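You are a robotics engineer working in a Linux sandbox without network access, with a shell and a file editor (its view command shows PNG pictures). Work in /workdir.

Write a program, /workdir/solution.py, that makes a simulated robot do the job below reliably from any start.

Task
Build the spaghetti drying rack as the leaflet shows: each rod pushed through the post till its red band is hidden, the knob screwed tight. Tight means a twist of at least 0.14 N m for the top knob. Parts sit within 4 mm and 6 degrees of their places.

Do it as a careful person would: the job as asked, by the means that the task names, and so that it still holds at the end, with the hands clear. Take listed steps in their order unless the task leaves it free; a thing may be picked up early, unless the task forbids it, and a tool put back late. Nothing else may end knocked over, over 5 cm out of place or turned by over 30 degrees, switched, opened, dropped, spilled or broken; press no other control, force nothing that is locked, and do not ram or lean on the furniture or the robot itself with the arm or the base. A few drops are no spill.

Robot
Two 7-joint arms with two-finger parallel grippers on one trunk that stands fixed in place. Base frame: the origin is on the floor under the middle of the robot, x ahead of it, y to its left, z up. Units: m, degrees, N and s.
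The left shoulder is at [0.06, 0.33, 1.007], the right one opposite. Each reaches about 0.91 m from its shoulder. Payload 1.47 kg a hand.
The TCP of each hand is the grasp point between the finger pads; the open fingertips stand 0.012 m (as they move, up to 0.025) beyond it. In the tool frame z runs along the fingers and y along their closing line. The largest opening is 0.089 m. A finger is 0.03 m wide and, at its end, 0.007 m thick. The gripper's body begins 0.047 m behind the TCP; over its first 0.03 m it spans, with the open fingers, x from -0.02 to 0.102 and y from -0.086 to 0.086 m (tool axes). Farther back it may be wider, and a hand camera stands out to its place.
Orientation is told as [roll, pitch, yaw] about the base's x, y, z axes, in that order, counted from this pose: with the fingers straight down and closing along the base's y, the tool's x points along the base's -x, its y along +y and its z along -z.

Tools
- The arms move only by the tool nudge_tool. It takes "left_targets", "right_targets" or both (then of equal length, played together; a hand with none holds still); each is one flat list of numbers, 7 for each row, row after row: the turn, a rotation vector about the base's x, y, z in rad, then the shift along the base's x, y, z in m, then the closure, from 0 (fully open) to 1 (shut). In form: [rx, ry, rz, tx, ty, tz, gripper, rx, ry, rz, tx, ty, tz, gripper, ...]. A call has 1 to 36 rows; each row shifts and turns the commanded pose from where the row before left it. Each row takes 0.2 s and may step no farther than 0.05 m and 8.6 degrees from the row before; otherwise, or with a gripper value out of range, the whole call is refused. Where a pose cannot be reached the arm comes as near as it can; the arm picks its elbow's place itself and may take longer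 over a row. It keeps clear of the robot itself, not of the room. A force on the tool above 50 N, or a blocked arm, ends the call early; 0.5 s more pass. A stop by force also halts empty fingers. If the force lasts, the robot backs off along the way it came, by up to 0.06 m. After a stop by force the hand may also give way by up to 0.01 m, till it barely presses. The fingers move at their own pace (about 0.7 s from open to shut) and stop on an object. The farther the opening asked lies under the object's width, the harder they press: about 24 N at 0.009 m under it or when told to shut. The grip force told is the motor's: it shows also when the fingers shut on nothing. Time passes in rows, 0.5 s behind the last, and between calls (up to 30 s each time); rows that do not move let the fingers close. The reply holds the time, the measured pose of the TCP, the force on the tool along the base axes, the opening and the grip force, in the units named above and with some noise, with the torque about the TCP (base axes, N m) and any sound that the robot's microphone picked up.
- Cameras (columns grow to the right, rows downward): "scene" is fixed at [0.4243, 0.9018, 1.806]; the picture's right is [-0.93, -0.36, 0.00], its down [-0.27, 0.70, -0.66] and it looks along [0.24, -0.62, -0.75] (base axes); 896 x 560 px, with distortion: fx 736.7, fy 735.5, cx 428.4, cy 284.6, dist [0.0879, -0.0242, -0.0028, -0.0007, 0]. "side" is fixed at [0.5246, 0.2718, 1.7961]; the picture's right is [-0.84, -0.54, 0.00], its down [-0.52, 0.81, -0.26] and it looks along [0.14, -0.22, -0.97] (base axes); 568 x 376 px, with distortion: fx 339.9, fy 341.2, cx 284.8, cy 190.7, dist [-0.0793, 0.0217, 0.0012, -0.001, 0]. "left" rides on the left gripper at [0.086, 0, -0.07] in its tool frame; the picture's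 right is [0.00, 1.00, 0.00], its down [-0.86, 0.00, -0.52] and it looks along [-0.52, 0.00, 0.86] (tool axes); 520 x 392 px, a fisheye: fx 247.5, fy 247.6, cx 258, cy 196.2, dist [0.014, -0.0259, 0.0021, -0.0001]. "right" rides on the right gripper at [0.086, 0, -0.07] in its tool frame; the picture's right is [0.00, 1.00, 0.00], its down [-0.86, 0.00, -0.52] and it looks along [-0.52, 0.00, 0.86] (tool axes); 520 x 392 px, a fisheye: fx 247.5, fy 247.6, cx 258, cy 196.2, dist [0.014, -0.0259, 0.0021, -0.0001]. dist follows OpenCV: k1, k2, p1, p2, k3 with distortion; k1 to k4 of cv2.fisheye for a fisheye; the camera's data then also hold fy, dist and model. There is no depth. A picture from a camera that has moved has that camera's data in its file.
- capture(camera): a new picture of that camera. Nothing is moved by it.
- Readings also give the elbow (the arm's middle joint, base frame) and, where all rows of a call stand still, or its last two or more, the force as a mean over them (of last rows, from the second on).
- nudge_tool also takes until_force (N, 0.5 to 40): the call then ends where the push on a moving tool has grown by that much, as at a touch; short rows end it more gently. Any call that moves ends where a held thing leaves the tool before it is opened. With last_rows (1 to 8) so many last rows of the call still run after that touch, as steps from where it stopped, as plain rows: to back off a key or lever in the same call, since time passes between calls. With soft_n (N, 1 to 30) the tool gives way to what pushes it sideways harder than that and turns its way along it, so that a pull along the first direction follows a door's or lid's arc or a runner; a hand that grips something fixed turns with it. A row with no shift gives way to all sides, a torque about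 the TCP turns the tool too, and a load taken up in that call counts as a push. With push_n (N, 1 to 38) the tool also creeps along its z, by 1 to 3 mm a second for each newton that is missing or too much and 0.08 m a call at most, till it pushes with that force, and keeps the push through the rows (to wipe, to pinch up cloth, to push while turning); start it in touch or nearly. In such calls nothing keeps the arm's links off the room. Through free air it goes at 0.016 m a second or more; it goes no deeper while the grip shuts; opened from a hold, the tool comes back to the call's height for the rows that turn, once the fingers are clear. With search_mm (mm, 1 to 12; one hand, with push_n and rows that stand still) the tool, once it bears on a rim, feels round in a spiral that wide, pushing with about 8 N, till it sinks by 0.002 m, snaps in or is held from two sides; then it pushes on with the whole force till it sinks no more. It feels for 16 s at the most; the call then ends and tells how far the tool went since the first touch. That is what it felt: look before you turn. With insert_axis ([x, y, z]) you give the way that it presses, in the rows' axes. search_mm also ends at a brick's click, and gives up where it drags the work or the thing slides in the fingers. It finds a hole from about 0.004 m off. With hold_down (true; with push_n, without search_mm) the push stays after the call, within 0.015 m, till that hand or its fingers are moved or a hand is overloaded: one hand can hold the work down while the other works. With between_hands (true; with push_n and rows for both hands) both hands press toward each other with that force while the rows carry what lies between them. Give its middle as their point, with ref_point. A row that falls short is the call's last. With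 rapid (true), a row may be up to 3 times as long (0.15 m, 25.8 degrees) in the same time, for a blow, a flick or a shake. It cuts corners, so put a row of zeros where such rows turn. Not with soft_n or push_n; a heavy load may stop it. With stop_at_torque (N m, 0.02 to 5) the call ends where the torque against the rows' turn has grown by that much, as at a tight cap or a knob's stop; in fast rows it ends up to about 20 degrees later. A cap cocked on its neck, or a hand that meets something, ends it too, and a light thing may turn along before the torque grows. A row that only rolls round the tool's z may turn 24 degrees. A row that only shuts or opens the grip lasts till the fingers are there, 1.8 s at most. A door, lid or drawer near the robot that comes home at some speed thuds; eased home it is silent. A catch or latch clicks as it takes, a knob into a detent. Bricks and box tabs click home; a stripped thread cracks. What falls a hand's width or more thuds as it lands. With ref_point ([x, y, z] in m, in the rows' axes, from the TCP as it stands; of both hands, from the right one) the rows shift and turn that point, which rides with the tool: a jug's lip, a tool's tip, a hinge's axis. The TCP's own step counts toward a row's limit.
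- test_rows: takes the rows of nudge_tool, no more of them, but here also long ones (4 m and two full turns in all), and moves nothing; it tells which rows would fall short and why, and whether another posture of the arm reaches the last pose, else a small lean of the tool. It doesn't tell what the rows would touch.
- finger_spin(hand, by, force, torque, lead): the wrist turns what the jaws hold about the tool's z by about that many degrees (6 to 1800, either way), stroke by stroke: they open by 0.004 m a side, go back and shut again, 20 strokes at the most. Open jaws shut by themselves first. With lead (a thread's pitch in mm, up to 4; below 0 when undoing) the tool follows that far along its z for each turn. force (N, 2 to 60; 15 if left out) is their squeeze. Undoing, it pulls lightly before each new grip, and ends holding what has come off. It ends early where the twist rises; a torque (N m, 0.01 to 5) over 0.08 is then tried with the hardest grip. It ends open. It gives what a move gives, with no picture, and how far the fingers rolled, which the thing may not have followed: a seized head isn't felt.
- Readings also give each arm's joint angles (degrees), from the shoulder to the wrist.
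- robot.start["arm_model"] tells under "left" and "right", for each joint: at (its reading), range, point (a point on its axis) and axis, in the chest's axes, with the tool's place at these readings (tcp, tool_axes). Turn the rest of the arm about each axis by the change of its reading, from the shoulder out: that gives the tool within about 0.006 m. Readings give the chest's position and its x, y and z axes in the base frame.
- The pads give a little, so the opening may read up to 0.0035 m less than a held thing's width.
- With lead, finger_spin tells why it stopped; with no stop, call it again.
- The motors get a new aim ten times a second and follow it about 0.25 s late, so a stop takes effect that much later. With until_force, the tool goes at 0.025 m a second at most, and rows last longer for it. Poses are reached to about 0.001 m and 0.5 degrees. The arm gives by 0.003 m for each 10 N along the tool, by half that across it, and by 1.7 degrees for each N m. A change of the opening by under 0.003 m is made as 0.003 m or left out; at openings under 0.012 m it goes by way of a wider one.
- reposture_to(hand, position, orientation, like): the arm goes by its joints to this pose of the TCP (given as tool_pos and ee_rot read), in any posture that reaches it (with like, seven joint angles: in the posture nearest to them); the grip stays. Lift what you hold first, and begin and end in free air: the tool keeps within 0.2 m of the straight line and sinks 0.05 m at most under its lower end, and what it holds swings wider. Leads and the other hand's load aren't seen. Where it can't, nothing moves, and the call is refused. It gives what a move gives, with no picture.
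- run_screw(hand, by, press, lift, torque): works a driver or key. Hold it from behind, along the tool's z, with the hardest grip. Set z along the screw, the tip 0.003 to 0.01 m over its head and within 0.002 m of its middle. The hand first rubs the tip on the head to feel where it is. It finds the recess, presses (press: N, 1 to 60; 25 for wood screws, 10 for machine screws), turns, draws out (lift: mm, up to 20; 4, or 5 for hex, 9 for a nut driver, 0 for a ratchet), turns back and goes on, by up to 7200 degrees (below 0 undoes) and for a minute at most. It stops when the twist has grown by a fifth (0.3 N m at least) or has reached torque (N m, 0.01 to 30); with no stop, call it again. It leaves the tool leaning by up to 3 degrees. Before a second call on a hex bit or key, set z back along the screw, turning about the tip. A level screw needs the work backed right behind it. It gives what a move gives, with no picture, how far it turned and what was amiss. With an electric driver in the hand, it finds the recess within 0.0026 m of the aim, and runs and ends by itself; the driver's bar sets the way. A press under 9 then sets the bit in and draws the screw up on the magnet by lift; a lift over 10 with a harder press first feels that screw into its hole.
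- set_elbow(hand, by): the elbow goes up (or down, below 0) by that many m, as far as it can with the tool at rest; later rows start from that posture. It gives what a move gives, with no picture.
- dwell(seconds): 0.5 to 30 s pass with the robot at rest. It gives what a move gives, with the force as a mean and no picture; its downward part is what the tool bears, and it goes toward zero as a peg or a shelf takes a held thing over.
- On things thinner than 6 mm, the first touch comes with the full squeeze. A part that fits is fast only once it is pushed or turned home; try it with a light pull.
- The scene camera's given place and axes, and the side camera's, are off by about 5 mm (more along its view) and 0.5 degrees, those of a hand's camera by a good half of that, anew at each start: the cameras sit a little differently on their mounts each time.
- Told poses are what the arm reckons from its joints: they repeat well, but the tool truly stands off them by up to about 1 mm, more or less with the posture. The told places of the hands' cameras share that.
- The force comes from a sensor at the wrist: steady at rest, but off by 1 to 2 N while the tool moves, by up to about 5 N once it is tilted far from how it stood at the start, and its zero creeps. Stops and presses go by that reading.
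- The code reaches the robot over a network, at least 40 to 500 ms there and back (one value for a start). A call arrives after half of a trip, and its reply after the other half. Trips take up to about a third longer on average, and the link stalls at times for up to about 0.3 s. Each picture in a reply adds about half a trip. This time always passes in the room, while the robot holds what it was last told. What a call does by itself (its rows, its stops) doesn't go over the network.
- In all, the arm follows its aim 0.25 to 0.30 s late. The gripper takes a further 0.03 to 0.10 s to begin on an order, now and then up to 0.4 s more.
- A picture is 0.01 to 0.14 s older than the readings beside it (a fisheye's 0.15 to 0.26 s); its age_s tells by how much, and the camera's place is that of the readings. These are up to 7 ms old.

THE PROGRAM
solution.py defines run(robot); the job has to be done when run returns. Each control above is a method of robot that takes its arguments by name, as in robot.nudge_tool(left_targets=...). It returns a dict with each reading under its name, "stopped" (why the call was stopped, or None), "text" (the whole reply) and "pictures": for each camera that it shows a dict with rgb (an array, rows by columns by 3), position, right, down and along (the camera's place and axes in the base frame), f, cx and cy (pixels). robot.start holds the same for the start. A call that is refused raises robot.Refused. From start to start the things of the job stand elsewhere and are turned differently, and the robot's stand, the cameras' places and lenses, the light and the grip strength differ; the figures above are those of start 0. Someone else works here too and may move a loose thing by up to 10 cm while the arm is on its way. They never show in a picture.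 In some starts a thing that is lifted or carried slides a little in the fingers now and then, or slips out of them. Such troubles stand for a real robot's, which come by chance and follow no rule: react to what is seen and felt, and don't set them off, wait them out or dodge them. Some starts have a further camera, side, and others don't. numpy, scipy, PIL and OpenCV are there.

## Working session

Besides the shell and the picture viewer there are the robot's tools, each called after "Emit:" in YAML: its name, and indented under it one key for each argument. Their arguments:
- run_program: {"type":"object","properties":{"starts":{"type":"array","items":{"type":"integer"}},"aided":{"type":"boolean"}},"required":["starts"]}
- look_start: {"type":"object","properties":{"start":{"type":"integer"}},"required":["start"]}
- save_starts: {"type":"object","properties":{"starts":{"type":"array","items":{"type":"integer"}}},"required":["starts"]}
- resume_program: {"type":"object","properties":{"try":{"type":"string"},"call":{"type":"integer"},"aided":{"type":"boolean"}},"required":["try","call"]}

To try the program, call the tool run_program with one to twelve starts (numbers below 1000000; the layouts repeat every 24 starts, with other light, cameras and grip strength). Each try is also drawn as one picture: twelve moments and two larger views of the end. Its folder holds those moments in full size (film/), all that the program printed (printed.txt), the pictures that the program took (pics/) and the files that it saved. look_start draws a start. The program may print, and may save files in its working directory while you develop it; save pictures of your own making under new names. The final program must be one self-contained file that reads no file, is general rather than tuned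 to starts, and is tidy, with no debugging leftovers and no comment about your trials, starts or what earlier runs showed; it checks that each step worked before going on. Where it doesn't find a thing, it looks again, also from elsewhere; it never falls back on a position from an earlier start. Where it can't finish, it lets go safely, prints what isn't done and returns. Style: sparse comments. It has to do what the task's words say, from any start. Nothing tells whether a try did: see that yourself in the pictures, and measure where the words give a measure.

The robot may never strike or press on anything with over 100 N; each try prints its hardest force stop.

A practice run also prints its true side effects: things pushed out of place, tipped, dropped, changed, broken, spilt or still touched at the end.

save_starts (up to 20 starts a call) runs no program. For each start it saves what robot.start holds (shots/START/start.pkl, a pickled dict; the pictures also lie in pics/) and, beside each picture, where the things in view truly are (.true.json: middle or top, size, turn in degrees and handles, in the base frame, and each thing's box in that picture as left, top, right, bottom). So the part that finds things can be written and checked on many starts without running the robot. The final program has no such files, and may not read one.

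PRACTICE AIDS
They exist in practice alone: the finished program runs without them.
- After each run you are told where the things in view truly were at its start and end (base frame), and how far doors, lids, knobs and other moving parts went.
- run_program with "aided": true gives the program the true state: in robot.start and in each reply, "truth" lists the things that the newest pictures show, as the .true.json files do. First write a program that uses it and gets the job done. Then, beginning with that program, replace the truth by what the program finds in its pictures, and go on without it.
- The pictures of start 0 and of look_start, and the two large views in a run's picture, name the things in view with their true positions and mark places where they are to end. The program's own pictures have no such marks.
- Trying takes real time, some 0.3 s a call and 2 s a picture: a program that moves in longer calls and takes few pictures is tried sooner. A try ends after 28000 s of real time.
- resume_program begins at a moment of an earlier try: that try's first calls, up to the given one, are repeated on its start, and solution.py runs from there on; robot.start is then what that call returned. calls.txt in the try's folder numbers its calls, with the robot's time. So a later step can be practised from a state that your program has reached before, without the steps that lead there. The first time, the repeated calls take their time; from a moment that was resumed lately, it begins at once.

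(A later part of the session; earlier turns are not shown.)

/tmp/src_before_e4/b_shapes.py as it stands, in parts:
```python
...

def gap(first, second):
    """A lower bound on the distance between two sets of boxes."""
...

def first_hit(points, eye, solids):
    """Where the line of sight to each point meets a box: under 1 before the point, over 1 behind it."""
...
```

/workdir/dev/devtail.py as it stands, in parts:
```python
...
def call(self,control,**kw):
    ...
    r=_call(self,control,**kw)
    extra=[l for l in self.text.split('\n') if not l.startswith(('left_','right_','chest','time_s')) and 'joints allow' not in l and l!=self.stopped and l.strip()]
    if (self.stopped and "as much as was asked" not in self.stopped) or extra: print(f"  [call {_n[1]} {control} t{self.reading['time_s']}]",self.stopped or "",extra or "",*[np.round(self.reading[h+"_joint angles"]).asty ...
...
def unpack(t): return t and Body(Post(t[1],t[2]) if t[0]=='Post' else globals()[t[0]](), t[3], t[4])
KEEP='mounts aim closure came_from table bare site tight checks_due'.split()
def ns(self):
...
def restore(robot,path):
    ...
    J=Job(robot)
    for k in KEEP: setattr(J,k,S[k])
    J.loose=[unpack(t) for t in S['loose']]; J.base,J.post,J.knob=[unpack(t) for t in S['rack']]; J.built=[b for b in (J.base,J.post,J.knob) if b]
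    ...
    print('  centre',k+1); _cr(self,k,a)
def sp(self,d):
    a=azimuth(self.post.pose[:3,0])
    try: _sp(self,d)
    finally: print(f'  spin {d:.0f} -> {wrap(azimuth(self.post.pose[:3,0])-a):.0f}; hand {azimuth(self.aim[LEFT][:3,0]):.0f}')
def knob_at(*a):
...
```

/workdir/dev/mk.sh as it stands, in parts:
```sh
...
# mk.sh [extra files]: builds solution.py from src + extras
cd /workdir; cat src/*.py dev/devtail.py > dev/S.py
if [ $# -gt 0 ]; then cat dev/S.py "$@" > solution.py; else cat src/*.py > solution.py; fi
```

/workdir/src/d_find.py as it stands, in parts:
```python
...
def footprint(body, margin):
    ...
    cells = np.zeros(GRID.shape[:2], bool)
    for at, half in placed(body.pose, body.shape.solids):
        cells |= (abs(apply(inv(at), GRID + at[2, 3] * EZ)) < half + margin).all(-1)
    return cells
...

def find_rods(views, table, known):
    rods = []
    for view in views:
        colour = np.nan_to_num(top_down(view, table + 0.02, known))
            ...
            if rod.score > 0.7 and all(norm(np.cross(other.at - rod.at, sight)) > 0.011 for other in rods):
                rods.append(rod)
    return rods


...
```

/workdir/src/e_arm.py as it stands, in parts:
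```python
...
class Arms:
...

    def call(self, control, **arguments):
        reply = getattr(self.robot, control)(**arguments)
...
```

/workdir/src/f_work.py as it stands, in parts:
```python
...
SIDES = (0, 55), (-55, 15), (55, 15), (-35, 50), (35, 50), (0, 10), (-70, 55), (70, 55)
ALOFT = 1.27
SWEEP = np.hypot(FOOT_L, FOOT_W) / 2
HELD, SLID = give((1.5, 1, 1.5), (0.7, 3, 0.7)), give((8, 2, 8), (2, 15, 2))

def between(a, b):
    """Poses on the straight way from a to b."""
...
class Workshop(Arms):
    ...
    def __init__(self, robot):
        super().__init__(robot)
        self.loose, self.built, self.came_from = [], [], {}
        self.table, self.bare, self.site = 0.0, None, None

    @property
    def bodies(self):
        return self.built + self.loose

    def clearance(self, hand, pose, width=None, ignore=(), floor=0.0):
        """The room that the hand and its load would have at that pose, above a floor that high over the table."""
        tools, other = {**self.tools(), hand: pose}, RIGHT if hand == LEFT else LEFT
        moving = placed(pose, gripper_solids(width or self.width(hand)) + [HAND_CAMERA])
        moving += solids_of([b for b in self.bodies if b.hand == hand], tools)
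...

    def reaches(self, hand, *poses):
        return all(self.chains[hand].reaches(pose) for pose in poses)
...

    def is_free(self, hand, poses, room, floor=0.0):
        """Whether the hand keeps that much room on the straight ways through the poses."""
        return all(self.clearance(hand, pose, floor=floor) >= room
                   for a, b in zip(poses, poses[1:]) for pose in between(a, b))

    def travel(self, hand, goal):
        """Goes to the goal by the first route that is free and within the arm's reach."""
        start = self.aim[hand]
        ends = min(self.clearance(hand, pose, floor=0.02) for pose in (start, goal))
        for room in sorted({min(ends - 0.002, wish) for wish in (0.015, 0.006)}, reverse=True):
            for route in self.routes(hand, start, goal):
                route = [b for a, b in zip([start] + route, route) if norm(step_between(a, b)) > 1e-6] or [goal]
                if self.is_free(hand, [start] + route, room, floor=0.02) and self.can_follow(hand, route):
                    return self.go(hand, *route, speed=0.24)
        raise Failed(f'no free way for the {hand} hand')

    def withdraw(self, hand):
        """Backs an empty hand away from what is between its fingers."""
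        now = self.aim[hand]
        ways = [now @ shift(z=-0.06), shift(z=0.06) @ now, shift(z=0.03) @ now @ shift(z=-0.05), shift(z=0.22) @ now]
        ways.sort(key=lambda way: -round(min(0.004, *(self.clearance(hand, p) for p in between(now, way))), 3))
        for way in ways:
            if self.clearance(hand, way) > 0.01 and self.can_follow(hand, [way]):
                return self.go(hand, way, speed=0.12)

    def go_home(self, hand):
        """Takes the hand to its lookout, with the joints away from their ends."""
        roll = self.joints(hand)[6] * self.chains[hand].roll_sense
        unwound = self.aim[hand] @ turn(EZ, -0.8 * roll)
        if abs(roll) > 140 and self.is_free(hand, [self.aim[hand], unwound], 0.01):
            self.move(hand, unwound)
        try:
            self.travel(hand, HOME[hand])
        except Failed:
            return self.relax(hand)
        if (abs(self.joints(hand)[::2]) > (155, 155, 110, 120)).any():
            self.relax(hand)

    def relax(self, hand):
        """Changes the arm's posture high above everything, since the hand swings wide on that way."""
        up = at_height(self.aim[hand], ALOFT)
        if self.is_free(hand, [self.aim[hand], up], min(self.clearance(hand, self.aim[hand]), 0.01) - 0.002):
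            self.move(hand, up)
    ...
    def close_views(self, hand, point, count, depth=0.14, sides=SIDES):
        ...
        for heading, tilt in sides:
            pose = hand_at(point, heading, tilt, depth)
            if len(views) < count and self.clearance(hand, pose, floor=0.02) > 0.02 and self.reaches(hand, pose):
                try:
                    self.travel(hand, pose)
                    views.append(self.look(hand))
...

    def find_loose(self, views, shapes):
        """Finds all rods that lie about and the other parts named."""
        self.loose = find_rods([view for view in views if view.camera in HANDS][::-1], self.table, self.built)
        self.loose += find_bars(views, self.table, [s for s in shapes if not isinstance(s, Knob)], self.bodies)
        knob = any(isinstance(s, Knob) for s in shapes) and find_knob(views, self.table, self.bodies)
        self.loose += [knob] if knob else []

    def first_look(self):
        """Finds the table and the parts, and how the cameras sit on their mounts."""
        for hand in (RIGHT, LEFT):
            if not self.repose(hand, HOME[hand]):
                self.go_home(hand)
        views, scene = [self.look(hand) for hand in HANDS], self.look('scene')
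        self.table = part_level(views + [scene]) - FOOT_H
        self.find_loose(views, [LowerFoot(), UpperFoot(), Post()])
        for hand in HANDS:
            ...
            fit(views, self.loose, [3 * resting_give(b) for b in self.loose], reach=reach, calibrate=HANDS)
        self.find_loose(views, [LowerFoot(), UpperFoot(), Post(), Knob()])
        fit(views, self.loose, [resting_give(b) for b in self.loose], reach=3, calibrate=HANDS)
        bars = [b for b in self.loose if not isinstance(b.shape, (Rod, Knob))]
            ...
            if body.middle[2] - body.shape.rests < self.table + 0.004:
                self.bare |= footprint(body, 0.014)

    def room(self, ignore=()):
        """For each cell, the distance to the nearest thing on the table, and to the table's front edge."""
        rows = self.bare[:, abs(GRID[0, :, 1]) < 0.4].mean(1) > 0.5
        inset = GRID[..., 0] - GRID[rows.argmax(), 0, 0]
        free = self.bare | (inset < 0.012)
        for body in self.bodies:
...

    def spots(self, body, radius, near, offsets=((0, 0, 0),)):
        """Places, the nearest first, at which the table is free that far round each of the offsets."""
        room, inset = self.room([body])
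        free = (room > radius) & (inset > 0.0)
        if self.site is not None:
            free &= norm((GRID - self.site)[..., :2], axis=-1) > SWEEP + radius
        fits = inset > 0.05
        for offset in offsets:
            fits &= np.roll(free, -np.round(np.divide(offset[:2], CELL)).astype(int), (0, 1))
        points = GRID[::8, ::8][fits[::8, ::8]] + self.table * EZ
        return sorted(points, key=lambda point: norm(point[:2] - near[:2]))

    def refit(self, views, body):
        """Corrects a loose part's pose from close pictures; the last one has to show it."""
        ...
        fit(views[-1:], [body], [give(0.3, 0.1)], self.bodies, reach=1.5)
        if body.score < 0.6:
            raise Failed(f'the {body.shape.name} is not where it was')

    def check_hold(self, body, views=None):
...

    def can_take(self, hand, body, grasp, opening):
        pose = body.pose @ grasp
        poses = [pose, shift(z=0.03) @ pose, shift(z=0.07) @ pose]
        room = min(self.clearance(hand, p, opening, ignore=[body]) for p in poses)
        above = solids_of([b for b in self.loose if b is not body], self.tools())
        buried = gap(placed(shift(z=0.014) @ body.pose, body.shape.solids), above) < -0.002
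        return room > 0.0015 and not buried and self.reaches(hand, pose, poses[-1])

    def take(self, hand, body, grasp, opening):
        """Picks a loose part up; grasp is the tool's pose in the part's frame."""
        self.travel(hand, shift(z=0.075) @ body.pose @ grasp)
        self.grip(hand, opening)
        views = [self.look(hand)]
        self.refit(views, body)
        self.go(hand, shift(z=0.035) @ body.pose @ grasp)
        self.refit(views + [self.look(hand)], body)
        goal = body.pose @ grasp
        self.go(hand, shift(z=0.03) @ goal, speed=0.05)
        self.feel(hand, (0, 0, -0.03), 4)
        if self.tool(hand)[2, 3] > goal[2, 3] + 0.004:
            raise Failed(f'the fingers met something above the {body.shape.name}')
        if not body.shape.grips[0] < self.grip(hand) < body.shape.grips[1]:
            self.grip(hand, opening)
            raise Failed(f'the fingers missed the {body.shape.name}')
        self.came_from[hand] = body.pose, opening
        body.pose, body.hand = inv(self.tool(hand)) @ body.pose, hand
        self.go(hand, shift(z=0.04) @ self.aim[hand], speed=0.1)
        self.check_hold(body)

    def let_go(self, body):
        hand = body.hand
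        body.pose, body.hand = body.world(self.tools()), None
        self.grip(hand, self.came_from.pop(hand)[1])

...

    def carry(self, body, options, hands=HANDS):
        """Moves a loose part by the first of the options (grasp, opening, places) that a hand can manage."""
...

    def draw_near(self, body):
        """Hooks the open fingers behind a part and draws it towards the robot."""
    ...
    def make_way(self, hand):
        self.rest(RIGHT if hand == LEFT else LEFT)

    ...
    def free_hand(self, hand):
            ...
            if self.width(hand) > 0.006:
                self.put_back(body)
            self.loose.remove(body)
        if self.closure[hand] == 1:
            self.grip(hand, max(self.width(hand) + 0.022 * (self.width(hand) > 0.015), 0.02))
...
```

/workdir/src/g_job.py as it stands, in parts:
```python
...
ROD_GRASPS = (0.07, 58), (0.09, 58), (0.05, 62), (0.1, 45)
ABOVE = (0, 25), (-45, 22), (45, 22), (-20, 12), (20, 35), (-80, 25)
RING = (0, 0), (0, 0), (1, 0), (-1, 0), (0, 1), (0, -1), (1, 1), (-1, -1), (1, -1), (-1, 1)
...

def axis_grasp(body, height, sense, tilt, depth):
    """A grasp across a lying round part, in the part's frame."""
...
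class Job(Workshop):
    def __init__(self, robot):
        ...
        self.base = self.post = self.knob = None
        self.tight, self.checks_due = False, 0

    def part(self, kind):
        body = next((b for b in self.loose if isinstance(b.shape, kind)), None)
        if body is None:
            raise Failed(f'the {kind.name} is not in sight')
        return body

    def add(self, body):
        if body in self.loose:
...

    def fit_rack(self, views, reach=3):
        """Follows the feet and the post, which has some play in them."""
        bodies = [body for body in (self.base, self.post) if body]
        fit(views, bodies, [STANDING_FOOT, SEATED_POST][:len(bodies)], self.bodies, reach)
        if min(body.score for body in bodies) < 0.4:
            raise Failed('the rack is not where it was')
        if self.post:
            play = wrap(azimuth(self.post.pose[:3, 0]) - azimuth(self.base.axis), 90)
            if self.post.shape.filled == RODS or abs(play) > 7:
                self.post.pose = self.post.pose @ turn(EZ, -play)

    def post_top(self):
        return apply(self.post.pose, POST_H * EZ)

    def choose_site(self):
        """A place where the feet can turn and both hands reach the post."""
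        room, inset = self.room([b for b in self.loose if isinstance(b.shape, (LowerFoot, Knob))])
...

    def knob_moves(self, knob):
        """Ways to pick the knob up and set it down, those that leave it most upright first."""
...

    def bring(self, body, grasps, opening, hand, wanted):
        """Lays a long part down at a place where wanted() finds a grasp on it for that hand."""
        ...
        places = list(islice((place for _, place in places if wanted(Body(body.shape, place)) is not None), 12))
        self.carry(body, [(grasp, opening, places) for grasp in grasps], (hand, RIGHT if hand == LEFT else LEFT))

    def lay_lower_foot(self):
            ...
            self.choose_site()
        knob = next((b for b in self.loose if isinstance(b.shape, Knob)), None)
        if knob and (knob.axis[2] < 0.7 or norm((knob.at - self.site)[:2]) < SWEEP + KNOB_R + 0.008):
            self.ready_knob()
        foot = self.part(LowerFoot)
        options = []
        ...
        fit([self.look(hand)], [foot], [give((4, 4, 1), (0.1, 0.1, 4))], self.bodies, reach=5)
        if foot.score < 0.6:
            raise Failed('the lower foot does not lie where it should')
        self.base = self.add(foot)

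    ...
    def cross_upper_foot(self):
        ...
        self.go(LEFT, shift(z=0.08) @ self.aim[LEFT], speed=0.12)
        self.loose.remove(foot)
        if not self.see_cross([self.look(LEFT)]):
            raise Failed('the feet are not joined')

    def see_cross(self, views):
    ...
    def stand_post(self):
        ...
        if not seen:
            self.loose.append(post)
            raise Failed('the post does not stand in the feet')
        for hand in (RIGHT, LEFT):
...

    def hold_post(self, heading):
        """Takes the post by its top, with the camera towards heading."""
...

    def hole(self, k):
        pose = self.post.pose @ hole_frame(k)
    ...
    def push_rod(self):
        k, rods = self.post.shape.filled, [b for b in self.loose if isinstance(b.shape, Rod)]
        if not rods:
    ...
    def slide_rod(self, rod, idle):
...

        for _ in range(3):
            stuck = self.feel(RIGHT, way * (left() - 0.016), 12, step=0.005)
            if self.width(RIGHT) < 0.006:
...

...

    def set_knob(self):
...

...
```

```bash
cd /workdir; cp -r src src_024; cat > /tmp/e1.py <<'E'
exec(open('/tmp/p1.py').read())
B,D,A,W,J='src/b_shapes.py','src/d_find.py','src/e_arm.py','src/f_work.py','src/g_job.py'
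between(B,'def gap(first','def first_hit','''def gaps(first, second):
    """For each box of the second set, a lower bound on its distance to the first set."""
    if not len(first) or not len(second):
        return np.full(max(len(second), 1), np.inf)
    a, b = np.broadcast_arrays(np.array([s[0] for s in first])[:, None], np.array([s[0] for s in second]))
    half_a, half_b = np.array([s[1] for s in first])[:, None, :, None], np.array([s[1] for s in second])[:, :, None]
    u, v = a[..., :3, :3], b[..., :3, :3]
    crosses = np.cross(u.swapaxes(2, 3)[:, :, :, None], v.swapaxes(2, 3)[:, :, None]).reshape(*a.shape[:2], 9, 3)
    axes = np.concatenate([u.swapaxes(2, 3), v.swapaxes(2, 3), unit(crosses)], 2)
    return (abs(axes @ (b - a)[..., :3, 3:]) - abs(axes @ u) @ half_a - abs(axes @ v) @ half_b).max((2, 3)).min(0)


''')
sub(D,'''    for at, half in placed(body.pose, body.shape.solids):
        cells |=''','''    for at, half in placed(body.pose, UpperFoot.solids if isinstance(body.shape, LowerFoot) else body.shape.solids):
        cells |=''')
sub(D,'''def find_rods(views, table, known):
    rods = []
''','''def find_rods(views, table, known, rods):
    """Finds loose rods other than those given."""
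    rods, count = list(rods), len(rods)
''')
sub(D,'''                rods.append(rod)
    return rods
''','''                rods.append(rod)
    return rods[count:]
''')
sub(A,'''    def call(self, control''','''    def strained(self, hand):
        return (abs(self.joints(hand)[::2]) > (155, 155, 110, 120)).any()

    def call(self, control''')
between(W,'    def clearance(self','    def reaches(self','''    def gaps(self, hand, pose, width=None, ignore=()):
        """The room that the hand and its load would have at that pose to each solid, the table first."""
        tools, other = {**self.tools(), hand: pose}, other_hand(hand)
        moving = placed(pose, gripper_solids(width or self.width(hand)) + [HAND_CAMERA])
        moving += solids_of([b for b in self.bodies if b.hand == hand], tools)
        fixed = [box((0.7, 0, self.table - 0.5), (1, 1, 0.5))]
        fixed += placed(tools[other], gripper_solids(self.width(other)) + [HAND_CAMERA])
        return gaps(moving, fixed + solids_of([b for b in self.bodies if b.hand != hand and b not in ignore], tools))

    def clearance(self, hand, pose, width=None, ignore=()):
        return self.gaps(hand, pose, width, ignore).min()

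    def fits(self, hand, pose, width, ignore=()):
        """Whether the hand is clear at that pose, also of the boards and whatever else lies on the table."""
        points = np.vstack([apply(at, LATTICE * half) for at, half in placed(pose, [*gripper_solids(0)[:2], HAND_CAMERA])])
        low = points[(points[:, 2] < self.table + BOARD_H) & (points[:, 0] > self.table_edge + 0.012)]
        cells = np.clip(np.round((low - GRID[0, 0])[:, :2] / CELL).astype(int), 0, np.array(self.bare.shape) - 1)
        return self.bare[tuple(cells.T)].all() and self.clearance(hand, pose, width, ignore) > 0.0015

''')
between(W,'    def is_free(self','    def relax(self','''    def is_free(self, hand, poses, room, floor=0.0):
        """Whether the hand keeps that much room on the straight ways through the poses, or what it has at the ends."""
        first, last = (self.gaps(hand, pose) for pose in (poses[0], poses[-1]))
        least = np.minimum(room + floor * (np.arange(len(first)) == 0), np.minimum(first, np.maximum(last, 0)) - 0.002)
        return all((self.gaps(hand, pose) >= least).all() for a, b in zip(poses, poses[1:]) for pose in between(a, b))

    def travel(self, hand, goal):
        """Goes to the goal by the first route that is free and within the arm's reach."""
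        start = self.aim[hand]
        for room in (0.015, 0.006, 0.002):
            for route in self.routes(hand, start, goal):
                route = [b for a, b in zip([start] + route, route) if norm(step_between(a, b)) > 1e-6] or [goal]
                if self.is_free(hand, [start] + route, room, floor=0.02) and self.can_follow(hand, route):
                    return self.go(hand, *route, speed=0.24)
        raise Failed(f'no free way for the {hand} hand')

    def approach(self, hand, goal):
        """Takes an empty hand to the goal, by way of its lookout if the arm's posture calls for that."""
        if self.strained(hand):
            self.go_home(hand)
        try:
            self.travel(hand, goal)
        except Failed:
            self.go_home(hand)
            self.travel(hand, goal)

    def withdraw(self, hand):
        """Backs an empty hand away from what is between its fingers."""
        now = self.aim[hand]
        ways = [now @ shift(z=-0.06), shift(z=0.06) @ now, shift(z=0.03) @ now @ shift(z=-0.05), shift(z=0.22) @ now]
        ways.sort(key=lambda way: -round(min(0.004, *(self.clearance(hand, p) for p in between(now, way))), 3))
        for way in ways:
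            if self.clearance(hand, way) > 0.01 and self.is_free(hand, [now, way], 0) and self.can_follow(hand, [way]):
                self.feel(hand, (way - now)[:3, 3], 8, step=0.005)
                return

    def go_home(self, hand):
        """Takes the hand to its lookout, with the joints away from their ends."""
        roll = self.joints(hand)[6] * self.chains[hand].roll_sense
        unwound = self.aim[hand] @ turn(EZ, -0.8 * roll)
        if abs(roll) > 140 and min(self.clearance(hand, pose) for pose in between(self.aim[hand], unwound)) > 0.01:
            self.move(hand, unwound)
        try:
            self.travel(hand, HOME[hand])
        except Failed:
            return self.relax(hand)
        if self.strained(hand):
            self.relax(hand)

''')
sub(W,"if self.is_free(hand, [self.aim[hand], up], min(self.clearance(hand, self.aim[hand]), 0.01) - 0.002):","if self.is_free(hand, [self.aim[hand], up], 0.008):")
sub(W,'''            pose = hand_at(point, heading, tilt, depth)
            if len(views) < count and self.clearance(hand, pose, floor=0.02) > 0.02 and self.reaches(hand, pose):
''','''            pose = hand_at(point, heading, tilt, depth)
            room = self.gaps(hand, pose)
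            if len(views) < count and room.min() > 0.02 and room[0] > 0.04 and self.reaches(hand, pose):
''')
between(W,'    def find_loose(self','    def first_look','''    def find_loose(self, views, shapes):
        """Adds the rods that lie about and those of the parts named that are not known yet."""
        shapes = [shape for shape in shapes if not self.parts(type(shape))]
        hand_views = [view for view in views if view.camera in HANDS][::-1]
        self.loose += find_rods(hand_views, self.table, self.built, self.parts(Rod))
        self.loose += find_bars(views, self.table, [s for s in shapes if not isinstance(s, Knob)], self.bodies)
        knob = any(isinstance(s, Knob) for s in shapes) and find_knob(views, self.table, self.bodies)
        self.loose += [knob] if knob else []

    def lose(self, body):
        """Forgets a part that is not where it was thought, and notes where to look for it."""
        self.lost.append(apply(body.world(self.tools()), (0, 0, body.shape.middle)))
        self.loose.remove(body)

''')
sub(W,'''        self.loose, self.built, self.came_from = [], [], {}
        self.table, self.bare, self.site = 0.0, None, None
''','''        self.loose, self.built, self.lost, self.came_from = [], [], [], {}
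        self.table, self.table_edge, self.bare, self.site = 0.0, 0.0, None, None
''')
sub(W,'''        return self.built + self.loose

''','''        return self.built + self.loose

    def parts(self, kind):
        return [body for body in self.loose if isinstance(body.shape, kind)]

''')
sub(W,'''        self.table = part_level(views + [scene]) - FOOT_H
''','''        self.table, self.loose = part_level(views + [scene]) - FOOT_H, []
''')
sub(W,'''        self.find_loose(views, [LowerFoot(), UpperFoot(), Post(), Knob()])
''','''        self.loose = []
        self.find_loose(views, [LowerFoot(), UpperFoot(), Post(), Knob()])
''')
sub(W,'''                self.bare |= footprint(body, 0.014)
''','''                self.bare |= footprint(body, 0.014)
        self.table_edge = GRID[(self.bare[:, abs(GRID[0, :, 1]) < 0.4].mean(1) > 0.5).argmax(), 0, 0]
''')
sub(W,'''        rows = self.bare[:, abs(GRID[0, :, 1]) < 0.4].mean(1) > 0.5
        inset = GRID[..., 0] - GRID[rows.argmax(), 0, 0]
''','''        inset = GRID[..., 0] - self.table_edge
''')
between(W,'    def spots(self','    def refit','''    def spots(self, body, radius, near, offsets=((0, 0, 0),)):
        """Places, the nearest first, at which the table is free that far round each of the offsets."""
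        room, inset = self.room([body])
        free = (room > radius) & (inset > 0.0)
        if self.built:
            free &= norm((GRID - self.built[0].at)[..., :2], axis=-1) > SWEEP + radius
        fits = inset > 0.045
        for offset in offsets:
            fits &= np.roll(free, -np.round(np.divide(offset[:2], CELL)).astype(int), (0, 1))
        points = GRID[::6, ::6][fits[::6, ::6]] + self.table * EZ
        return sorted(points, key=lambda point: norm(point[:2] - near[:2]))

''')
sub(W,'''        if body.score < 0.6:
            raise Failed(f'the {body.shape.name} is not where it was')''','''        if body.score < 0.6:
            self.lose(body)
            raise Failed(f'the {body.shape.name} is not where it was')''')
between(W,'    def can_take','    def let_go','''    def can_take(self, hand, body, grasp, opening):
        poses = [shift(z=height) @ body.pose @ grasp for height in (0, 0.03, 0.07)]
        above = solids_of([b for b in self.loose if b is not body], self.tools())
        buried = gaps(placed(shift(z=0.014) @ body.pose, body.shape.solids), above).min() < -0.002
        return not buried and all(self.fits(hand, p, opening, [body]) for p in poses) and self.reaches(hand, *poses[::2])

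    def take(self, hand, body, grasp, opening):
        """Picks a loose part up; grasp is the tool's pose in the part's frame."""
        self.approach(hand, shift(z=0.075) @ body.pose @ grasp)
        self.grip(hand, opening)
        views = [self.look(hand)]
        self.refit(views, body)
        self.go(hand, shift(z=0.035) @ body.pose @ grasp)
        self.refit(views + [self.look(hand)], body)
        goal = body.pose @ grasp
        self.go(hand, shift(z=0.03) @ goal, speed=0.05)
        for _ in range(2):
            self.feel(hand, (0, 0, (goal - self.aim[hand])[2, 3]), 4)
            if self.tool(hand)[2, 3] < goal[2, 3] + 0.004:
                break
        else:
            self.lose(body)
            raise Failed(f'the fingers met something above the {body.shape.name}')
        if not body.shape.grips[0] < self.grip(hand) < body.shape.grips[1]:
            self.grip(hand, opening)
            self.lose(body)
            raise Failed(f'the fingers missed the {body.shape.name}')
        self.came_from[hand] = body.pose, opening
        body.pose, body.hand = inv(self.tool(hand)) @ body.pose, hand
        self.go(hand, shift(z=0.04) @ self.aim[hand], speed=0.1)
        self.check_hold(body)

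''')
between(W,'    def carry(self','    def draw_near','''    def can_put(self, hand, body, pose, opening):
        return self.fits(hand, pose, opening, [body]) and self.reaches(hand, pose, shift(z=0.07) @ pose)

    def carry(self, body, options, first=LEFT):
        """Moves a loose part by the first of the options (grasp, opening, places) that a hand can manage."""
        for grasp, opening, places in options:
            for hand in (first, other_hand(first)):
                if self.can_take(hand, body, grasp, opening):
                    for place in places:
                        if self.can_put(hand, body, place @ grasp, opening):
                            self.make_way(hand)
                            self.take(hand, body, grasp, opening)
                            self.put(body, place)
                            return hand
        self.draw_near(body)
        raise Failed(f'the {body.shape.name} lay out of reach')

''')
sub(W,"self.rest(RIGHT if hand == LEFT else LEFT)","self.rest(other_hand(hand))")
sub(W,'''                self.put_back(body)
            self.loose.remove(body)
''','''                self.put_back(body)
            self.lose(body)
''')
sub(W,'''ALOFT = 1.27
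''','''ALOFT, BOARD_H = 1.27, 0.03
LATTICE = np.mgrid[-1:1:3j, -1:1:5j, -1:1:9j].reshape(3, -1).T
''')
sub(W,'''def between(a, b):''','''def other_hand(hand):
    return RIGHT if hand == LEFT else LEFT


def between(a, b):''')

# ---- job
between(J,'    def part(self, kind)','    def add(self','''    def part(self, kind):
        if not self.parts(kind):
            raise Failed(f'the {kind.name} is not in sight')
        return self.parts(kind)[0]

''')
between(J,'    def fit_rack','    def post_top','''    def fit_rack(self, views, reach=3):
        """Follows the feet and the post, which has some play in them; one that shows badly goes with the other."""
        before = {body: body.pose for body in (self.base, self.post) if body}
        fit(views, list(before), [STANDING_FOOT, SEATED_POST][:len(before)], self.bodies, reach)
        best = best_of(before)
        for body, pose in before.items():
            if body.score < 0.4:
                body.pose = frame(best.at - before[best][:3, 3]) @ pose if best.score >= 0.4 else pose
        if best.score < 0.4:
            raise Failed('the rack is not where it was')
        if self.post:
            play = wrap(azimuth(self.post.pose[:3, 0]) - azimuth(self.base.axis), 90)
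            if self.post.shape.filled == RODS or abs(play) > 7:
                self.post.pose = self.post.pose @ turn(EZ, -play)

''')
between(J,'    def knob_moves','    def bring(self','''    def handy(self, point):
        """Whether the left arm gets to a point past the finished rack."""
        way, rack = ((p - self.chains[LEFT].shoulder)[:2] for p in (point, self.base.at if self.base else self.site))
        return norm(np.clip(rack @ way / (way @ way), 0, 1) * way - rack) > SWEEP + 0.06

    def tipping_place(self, knob):
        """A spot and a heading at which the left hand can tip the knob by a quarter turn."""
        for heading in (0, -40, -80):
            spots = self.spots(knob, 0.04, self.chains[LEFT].shoulder, (0 * EX, 0.1 * bearing(heading)))
            for spot in spots[:30:3]:
                poses = [knob_hold(spot + 0.0185 * EZ + 0.01 * EX, heading, tilt) for tilt in TIPPING]
                if all(self.can_put(LEFT, knob, pose, 0.06) for pose in poses):
                    return [(spot, heading)]
        return []

    def knob_moves(self, knob):
        """Ways to pick the knob up and set it down, those that leave it nearest to ready first."""
        lies, moves, bench = abs(knob.axis[2]) < 0.7, [], self.tipping_place(knob)
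        headings = sorted(wrap(azimuth(knob.axis) + np.arange(0, 360, 90)), key=abs) if lies else (0, -35, 35, -70, 70)
        spots = [spot for spot in self.spots(knob, 0.03, self.chains[LEFT].shoulder) if self.handy(spot)]
        spots = [spot for spot in spots[:40:2] if self.can_put(LEFT, knob, hand_at(spot + KNOB_GRIP * EZ, 0), 0.056)]
        for heading in headings:
            slope = np.degrees(np.arctan2(knob.axis @ bearing(heading), -knob.axis[2]))
            by_ends = abs(knob.axis @ bearing(heading + 90)) > 0.7
            for tip in (0,) if by_ends else (wrap(180 - slope), 90, -90, 0):
                for tilt in (tilt for tilt in (0, *TIPPING, 30, 50) if -31 < tilt + tip < 68):
                    rise = 0 if by_ends else round(-np.cos(np.radians(slope + tip)))
                    grasp = inv(knob.pose) @ knob_hold(knob.middle, heading, tilt)
                    ready = [(spot, end) for spot in spots[:6] for end in (0, -40, 40)] if rise == 1 else []
                    halfway = [(spot, end + way) for spot, end in bench for way in ((90, -90) if by_ends else (0,))]
                    for rank, ends in ((2, ready), (rise, halfway * bool(rise < 1 or tip))):
                        places = [knob_hold(spot + 0.0185 * EZ, end, tilt + tip) @ inv(grasp) for spot, end in ends]
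                        moves += [(-rank, abs(heading) + abs(tip) / 2, (grasp, 0.06, places))] if places else []
        return [move for *_, move in sorted(moves, key=lambda move: move[:2])]

    def knob_grasp(self, knob):
        grasps = [inv(knob.pose) @ hand_at(knob.at + KNOB_GRIP * EZ, heading) for heading in (0, -40, 40, -80, 80)]
        return next((grasp for grasp in grasps if self.can_take(LEFT, knob, grasp, 0.056)), None)

    def ready_knob(self):
        """Stands the knob upright where the left hand can take it once the rods are in."""
        for _ in range(6):
            knob = self.part(Knob)
            hand = LEFT if knob.middle[1] > 0 else RIGHT
            self.make_way(hand)
            if self.strained(hand):
                self.go_home(hand)
            views = self.close_views(hand, knob.middle, 2, depth=0.1)
            seen = knob_at(views, knob.middle, [b for b in self.bodies if b is not knob]) if views else knob
            if seen.score < 0.55:
                self.lose(knob)
                raise Failed('the knob is not where it was')
            knob.pose = seen.pose
            if abs(knob.axis[2]) > 0.7:
                knob.pose = frame(knob.middle) @ turn(EX, 0 if knob.axis[2] > 0 else 180) @ shift(z=-KNOB_H / 2)
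            if knob.axis[2] > 0.7 and (self.post or self.handy(knob.at)) and self.knob_grasp(knob) is not None:
                return knob
            self.carry(knob, self.knob_moves(knob), hand)
        raise Failed('the knob does not stand upright')

''')
sub(J,"for grasp in grasps], (hand, RIGHT if hand == LEFT else LEFT))","for grasp in grasps], hand)")
between(J,"        knob = next((b for b in self.loose if isinstance(b.shape, Knob)), None)\n        if knob and","        foot = self.part(LowerFoot)",'''        if any(knob.axis[2] < 0.7 or not self.handy(knob.at) for knob in self.parts(Knob)):
            self.ready_knob()
''')
sub(J,'''        if foot.score < 0.6:
            raise Failed('the lower''','''        if foot.score < 0.6:
            self.lose(foot)
            raise Failed('the lower''')
sub(J,'''        self.loose.remove(foot)
        if not self.see_cross([self.look(LEFT)]):
''','''        self.lose(foot)
        if not self.see_cross([self.look(LEFT)]):
''')
sub(J,'''            self.loose.append(post)
            raise Failed('the post does not stand in the feet')''','''            self.loose.append(post)
            raise Failed('the post does not stand in the feet')''')
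sub(J,'''def axis_grasp(''','''def knob_hold(middle, heading, tilt):
    return hand_at(middle, heading, tilt, 0.0184) @ shift(x=0.003)


def axis_grasp(''')
sub(J,'''ABOVE = (0, 25)''','''TIPPING, FOOT_HEADING = (-27, 63), 50
ABOVE = (0, 25)''')
between(J,'    def hold_post','    def hole(self','''    def grip_height(self):
        """Where to take the post, from its top: deep, but above the rods that lie across the fingers."""
        return -0.012 if self.post.shape.filled < RODS - 2 else -0.004

    def hold_post(self, heading):
        """Takes the post by its top, with the camera towards heading."""
        self.grip(LEFT, 0.06)
        if norm(self.aim[LEFT][:3, 3] - self.post_top()) > 0.025:
            self.approach(LEFT, self.over_post(heading, 0.05))
            self.fit_rack([self.look(LEFT)], reach=5)
        self.go(LEFT, self.over_post(heading, self.grip_height()), speed=0.08)
        self.fit_rack([self.look(LEFT)])
        self.go(LEFT, self.over_post(heading, self.grip_height()), speed=0.05)
        if not Post.grips[0] < self.grip(LEFT) < Post.grips[1]:
            raise Failed('the fingers missed the post')

    def spin_rack(self, degrees, lift=0.0):
        """Turns the hand that holds the post, rising by lift to ease the feet; gives how far the rack followed."""
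        top, start, yaw = self.post_top(), self.aim[LEFT], azimuth(self.base.axis)
        shares = np.linspace(0, 1, int(abs(degrees) / 3) + 2)
        poses = [shift(z=lift * (0.3 + 0.7 * s)) @ turn(EZ, degrees * s, top) @ start for s in shares]
        if not self.play(LEFT, poses + [poses[-1]] + [turn(EZ, degrees, top) @ start] * (3 if lift else 1)):
            raise Failed('the rack does not turn')
        views, turns = [self.look(LEFT)], degrees - np.sign(degrees) * np.arange(0, abs(degrees) + 3, 4)
        for body, other, allowance in ((self.base, self.post, STANDING_FOOT), (self.post, self.base, SEATED_POST)):
            tries = [Body(body.shape, turn(EZ, a, body.at if body is self.base else top) @ body.pose) for a in turns]
            for trial in tries:
                fit(views, [trial], [allowance], [other], reach=4)
            body.pose = best_of(tries).pose
            turns = wrap(azimuth(self.base.axis) - yaw) + np.array([0, -4, 4, -8, 8])
        self.fit_rack(views)
        return turns[0]

    def turn_rack(self, line):
        """Turns the rack until the direction line() lies along the rods' heading, and keeps hold of it."""
        for _ in range(10):
            need = wrap(ROD_HEADING - azimuth(line()), 180)
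            swing = wrap(azimuth(self.aim[LEFT][:3, 0]) - ROD_HEADING)
            too_deep = self.aim[LEFT][2, 3] < self.post_top()[2] + self.grip_height() - 0.005
            if self.closure[LEFT] < 1 or abs(swing + need) > 20 or too_deep:
                need += np.sign(need) * POST_LAG * (abs(need) > 5)
                swing = np.clip(-1.3 * need, -60, 36)
                self.hold_post(ROD_HEADING + swing)
            if abs(need) <= 5:
                return
            degrees = np.clip(need, -20 - swing, 20 - swing)
            if abs(self.spin_rack(degrees, self.lift)) < abs(degrees) / 2 - POST_LAG:
                self.lift = 0.005
        raise Failed('the rack does not turn')

''')
sub(J,"self.tight, self.checks_due = False, 0","self.tight, self.checks_due, self.lift = False, 0, 0.0")
sub(J,"k, rods = self.post.shape.filled, [b for b in self.loose if isinstance(b.shape, Rod)]","k, rods = self.post.shape.filled, self.parts(Rod)")
between(J,'''        for _ in range(3):
            stuck =''','    def leave_rod','''        def push(short):
            for _ in range(4):
                stuck = self.feel(RIGHT, way * (left() - short), 12, step=0.005)
                if self.width(RIGHT) < 0.006:
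                    raise Failed('the rod slipped out')
                across = np.cross(way, np.cross(self.force(RIGHT) - idle, way))
                if norm(across) > 2:
                    self.move(RIGHT, frame(unit(across) * min(0.0003 * norm(across), 0.0015)) @ self.aim[RIGHT])
                if abs(left() - short) < (0.0006 if stuck or not short else 0.004):
                    return True
            return False

        if not push(0.016) and left() > 0.05:
            return False
        try:
            self.sight_rod(rod, 2)
        finally:
            self.checks_due = 0 if push(0) else 2
            self.let_go(rod)
        return True

''')
sub(J,'''        self.checks_due = 2
        views = [self.look(hand) for hand in HANDS]
        self.fit_rack(views)
        off = band''','''        due, self.checks_due = self.checks_due, 2
        views = [self.look(hand) for hand in HANDS]
        self.fit_rack(views)
        off = band''')
sub(J,'''        if not off and len(rods) + 1 < RODS:
            self.checks_due = 0''','''        if not off and len(rods) + 1 < RODS:
            self.checks_due = due''')
sub(J,'''    def set_knob(self):
        knob = self.ready_knob()
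''','''    def set_knob(self):
        if self.foot_hold() is None:
            self.turn_for_hold()
        knob = self.ready_knob()
''')
between(J,'    def hold_feet','    def tighten_knob','''    def foot_end(self, arm):
        heading = azimuth(self.base.axis) + arm
        return hand_at(self.base.at - 0.118 * bearing(heading) + 0.021 * EZ, heading, 66, 0.018)

    def foot_hold(self):
        """The arm of the feet whose end the right hand can take, as its angle from the lower foot."""
        for arm in sorted((0, 90, 180, 270), key=lambda arm: abs(wrap(azimuth(self.base.axis) + arm - FOOT_HEADING))):
            back = frame(-0.06 * bearing(azimuth(self.base.axis) + arm))
            poses = [self.foot_end(arm), back @ self.foot_end(arm)]
            if all(self.fits(RIGHT, pose, 0.07) for pose in poses) and self.reaches(RIGHT, *poses):
                return arm
        return None

    def turn_for_hold(self):
        """Turns the rack until a foot points to where the right hand has room."""
        self.make_way(LEFT)
        need = wrap(FOOT_HEADING - 5 - azimuth(self.base.axis), 90)
        self.hold_post(azimuth(self.hole(RODS - 1)[:3, 2]))
        self.spin_rack(need + np.sign(need) * POST_LAG, self.lift)
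        self.rest(LEFT)

    def hold_feet(self):
        """Takes the end of a foot with the right hand, so that the rack cannot turn; gives the way back."""
        self.grip(RIGHT, 0.07)
        arm = self.foot_hold()
        if arm is None:
            raise Failed('the feet are out of reach')
        back = -0.06 * bearing(azimuth(self.base.axis) + arm)
        self.travel(RIGHT, frame(back + 0.03 * EZ) @ self.foot_end(arm))
        self.fit_rack([self.look(hand) for hand in HANDS])
        self.go(RIGHT, frame(back + 0.03 * EZ) @ self.foot_end(arm), speed=0.08)
        self.feel(RIGHT, -0.028 * EZ, 8, step=0.005)
        if self.feel(RIGHT, -back, 8, step=0.005) or not Cross.grips[0] < self.grip(RIGHT) < Cross.grips[1]:
            raise Failed('the fingers missed the foot')
        return frame(back + 0.004 * EZ)

''')
between(J,'    def survey(self','    def sees_rack','''    def survey(self, thorough):
        """Finds out afresh how far the rack is built and where the other parts lie."""
        views = [self.look(camera) for camera in (*HANDS, 'scene')]
        if self.base:
            self.find_rack(views)
        points = self.lost[-2:] + [np.array([0.68, y, 0]) for y in (0.3, -0.3) if thorough]
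        for point in points:
            hand = LEFT if point[1] > 0 else RIGHT
            views += self.close_views(hand, np.array([min(point[0], 0.75), point[1], self.table]), 2, depth=0.2)
            self.go_home(hand)
        if self.base and isinstance(self.base.shape, LowerFoot):
            self.see_cross(views)
        elif self.base and not self.post:
            self.see_post(views)
        elif self.post and self.post.shape.filled < RODS:
            self.see_rod(views)
        elif self.post and not self.tight:
            self.see_knob(views)
        done = (self.base, self.base and isinstance(self.base.shape, Cross), self.post, self.knob)
        kinds = [kind for kind, built in zip((LowerFoot, UpperFoot, Post, Knob), done) if not built]
        self.loose, self.lost = self.parts((Rod, *kinds)), []
        if self.loose:
            fit(views, self.loose, [resting_give(body) for body in self.loose], self.built)
        self.loose = [body for body in self.loose if body.score > 0.6]
        self.find_loose(views, [kind() for kind in kinds])
        for reach in (6, 3) if self.loose else ():
            fit(views, self.loose, [resting_give(body) for body in self.loose], self.built, reach)

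''')
between(J,'    def sees_rack','    def find_rack','''    def sees_rack(self, views):
        try:
            self.fit_rack(views, reach=8)
        except Failed:
            return False
        return all(body.score > 0.35 for body in (self.base, self.post) if body)

''')
sub(J,'''        self.lose(foot)
        if not self.see_cross([self.look(LEFT)]):
            raise''','''        self.loose.remove(foot)
        if not self.see_cross([self.look(LEFT)]):
            self.lost.append(foot.middle)
            raise''')
sub('dev/devtail.py',"KEEP='mounts aim closure came_from table bare site tight checks_due'.split()","KEEP='mounts aim closure came_from table table_edge bare site tight checks_due lift lost'.split()")
sub('dev/devtail.py',"for k in KEEP: setattr(J,k,S[k])","for k in KEEP: setattr(J,k,S.get(k,getattr(J,k)))\n    J.table_edge=GRID[(J.bare[:, abs(GRID[0, :, 1]) < 0.4].mean(1) > 0.5).argmax(), 0, 0]")
sub('dev/devtail.py','''def sp(self,d):
    a=azimuth(self.post.pose[:3,0])
    try: _sp(self,d)
    finally: print(f'  spin {d:.0f} ''','''def sp(self,d,lift=0):
    a=azimuth(self.post.pose[:3,0])
    try: return _sp(self,d,lift)
    finally: print(f'  spin {d:.0f} lift {lift} ''')
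sub('dev/devtail.py',"and 'joints allow' not in l","and 'joints allow' not in l and 'stops so far' not in l")
E
python3 /tmp/e1.py && sh dev/mk.sh dev/empty.py && cd dev && python3 -c "import S" && grep -n "gap(\|floor=" ../src/*.py | cut -c1-140; awk 'length>120{print FILENAME": "FNR}' ../src/*.py
```

```text
../src/f_work.py:88:    def is_free(self, hand, poses, room, floor=0.0):
../src/f_work.py:100:                if self.is_free(hand, [start] + route, room, floor=0.02) and self.can_follow(hand, route):
../src/f_work.py: 66
../src/f_work.py: 251
```

```bash
cd /workdir; cat > /tmp/e2.py <<'E'
exec(open('/tmp/p1.py').read())
B,D,A,W,J='src/b_shapes.py','src/d_find.py','src/e_arm.py','src/f_work.py','src/g_job.py'
between(J,'        def push(short):','    def leave_rod','''        def push(short):
            stops = 0
            for _ in range(4):
                if abs(left() - short) < (0.004 if short else 0.0006):
                    break
                stops += self.feel(RIGHT, way * (left() - short), 12, step=0.005)
                if self.width(RIGHT) < 0.006:
                    raise Failed('the rod slipped out')
                across = np.cross(way, np.cross(self.force(RIGHT) - idle, way))
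                if norm(across) > 2:
                    self.move(RIGHT, frame(unit(across) * min(0.0003 * norm(across), 0.0015)) @ self.aim[RIGHT])
            return stops

        push(0.016)
        if left() > 0.05:
            return False
        try:
            self.sight_rod(rod, 2)
        finally:
            self.checks_due = 2 if push(0) else 0
            self.let_go(rod)
        return True

''')
sub(J,'''            self.see_knob(views)
        done =''','''            self.approach(RIGHT, self.side_view())
            self.see_knob([self.look(RIGHT)])
            self.go_home(RIGHT)
        done =''')
sub(W,'''        points = np.vstack([apply(at, LATTICE * half) for at, half in placed(pose, [*gripper_solids(0)[:2], HAND_CAMERA])])
''','''        solids = placed(pose, gripper_solids(width)[:2] + [HAND_CAMERA])
        points = np.vstack([apply(at, LATTICE * half) for at, half in solids])
''')
sub(W,'''        return not buried and all(self.fits(hand, p, opening, [body]) for p in poses) and self.reaches(hand, *poses[::2])
''','''        clear = not buried and all(self.fits(hand, pose, opening, [body]) for pose in poses)
        return clear and self.reaches(hand, poses[0], poses[-1])
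''')
E
python3 /tmp/e2.py; sh dev/mk.sh dev/empty.py; cat > dev/k1.py <<'E'
from S import *
import glob,sys
class R: pass
def job(run,idx=0):
    f=sorted(glob.glob(f'/workdir/runs/{run}/s[0-9]*.pkl'),key=lambda f:int(f.split('/s')[-1][:-4]))[idx]
    r=R(); r.start=dict(pickle.load(open(f,'rb'))['start']); J=restore(r,f)
    for h in HANDS:
        J.reading[h+'_tool_pos']=J.aim[h][:3,3]; J.reading[h+'_ee_rot']=Rotation.from_matrix(J.aim[h][:3,:3]@FINGERS_DOWN).as_euler('xyz',degrees=True)
    for b in J.parts(LowerFoot): J.bare|=footprint(b,.014)
    J.truth=None
    return J
def ht(p): return f"{np.round(p[:2,3],3)} h{azimuth(p[:3,0]):.0f} t{np.sign(p[:3,2]@bearing(azimuth(p[:3,0])))*angle(p[:3,2],-EZ):.0f}"
if __name__=='__main__':
  for run in sys.argv[1:]:
    J=job(run); print(run,'edge',round(J.table_edge,3)); J.choose_site(); k=J.part(Knob)
    for it in range(5):
        t=time.time()
        if abs(k.axis[2])>.7: k.pose=frame(k.middle) @ turn(EX, 0 if k.axis[2] > 0 else 180) @ shift(z=-KNOB_H / 2)
        if k.axis[2]>.7 and J.handy(k.at) and J.knob_grasp(k) is not None: print('   ready',np.round(k.at,3)); break
        def first():
            for g,o,P in J.knob_moves(k):
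                for h in HANDS:
                    if J.can_take(h,k,g,o):
                        for p in P:
                            if J.can_put(h,k,p@g,o): return h,g,p
        r=first()
        if not r: print('   none'); break
        h,g,p=r; print('  ',h,ht(k.pose@g),'->',ht(p@g),'axis',np.round(p[:3,2],2),round(time.time()-t,1)); k.pose=p
E
cd dev; python3 k1.py 024_start{72,73,77,79,80,82,85,87,89,90,91,92}
```

```text
024_start72 edge 0.488
  site [0.602  0.114  0.7389] room 0.1619535
   left [0.552 0.215] h-0 t-27 -> [0.533 0.51 ] h-0 t63 axis [ 1. -0. -0.] 0.5
   left [0.559 0.51 ] h-0 t-27 -> [0.533 0.51 ] h-0 t63 axis [ 0. -0.  1.] 0.7
   ready [0.548 0.51  0.739]
024_start73 edge 0.485
  site [0.596  0.108  0.7404] room 0.165
   left [0.555 0.279] h0 t0 -> [0.533 0.492] h0 t0 axis [0. 0. 1.] 0.6
   ready [0.53  0.492 0.74 ]
024_start77 edge 0.488
  site [0.59   0.036  0.7399] room 0.14390698
   ready [0.565 0.272 0.749]
024_start79 edge 0.488
  site [0.602  0.108  0.7381] room 0.1649535
   left [0.556 0.208] h-0 t-27 -> [0.533 0.51 ] h-0 t63 axis [ 1. -0. -0.] 0.8
   left [0.559 0.51 ] h-0 t-27 -> [0.533 0.51 ] h-0 t63 axis [ 0. -0.  1.] 0.6
   ready [0.548 0.51  0.738]
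024_start80 edge 0.533
  site [0.614  0.084  0.7387] room 0.141
   left [0.618 0.165] h-0 t-27 -> [0.569 0.474] h-0 t63 axis [ 1. -0. -0.] 0.5
   left [0.595 0.474] h-0 t-27 -> [0.569 0.456] h-0 t63 axis [ 0. -0.  1.] 0.6
   ready [0.584 0.456 0.739]
024_start82 edge 0.488
  site [0.59   0.036  0.7399] room 0.141
   ready [0.569 0.271 0.748]
024_start85 edge 0.485
  site [0.596  0.186  0.7385] room 0.16717675
   ready [0.539 0.411 0.747]
024_start87 edge 0.482
  site [0.596  0.15   0.7385] room 0.16304187
   left [0.556 0.322] h0 t0 -> [0.533 0.546] h0 t0 axis [0. 0. 1.] 0.6
   ready [0.53  0.546 0.738]
024_start89 edge 0.485
  site [0.596  0.12   0.7394] room 0.1661349
   left [0.534 0.233] h-0 t-27 -> [0.515 0.24 ] h-0 t63 axis [ 1. -0. -0.] 0.5
   left [0.541 0.24 ] h-0 t-27 -> [0.515 0.528] h-0 t63 axis [ 0. -0.  1.] 0.6
   ready [0.53  0.528 0.739]
024_start90 edge 0.485
  site [0.596  0.108  0.7391] room 0.1661349
   left [0.815 0.228] h-31 t30 -> [0.53  0.215] h90 t30 axis [ 1.   -0.   -0.01] 0.7
   left [0.541 0.222] h-0 t-27 -> [0.515 0.51 ] h0 t63 axis [0.01 0.   1.  ] 0.6
   ready [0.53  0.51  0.739]
024_start91 edge 0.533
  site [0.632  0.132  0.7385] room 0.144
   ready [0.604 0.348 0.748]
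024_start92 edge 0.485
  site [0.596  0.108  0.7391] room 0.1661349
   left [0.558 0.208] h-0 t-27 -> [0.515 0.222] h-0 t63 axis [ 1. -0. -0.] 0.6
   left [0.541 0.222] h-0 t-27 -> [0.515 0.51 ] h-0 t63 axis [ 0. -0.  1.] 0.6
   ready [0.53  0.51  0.739]
```

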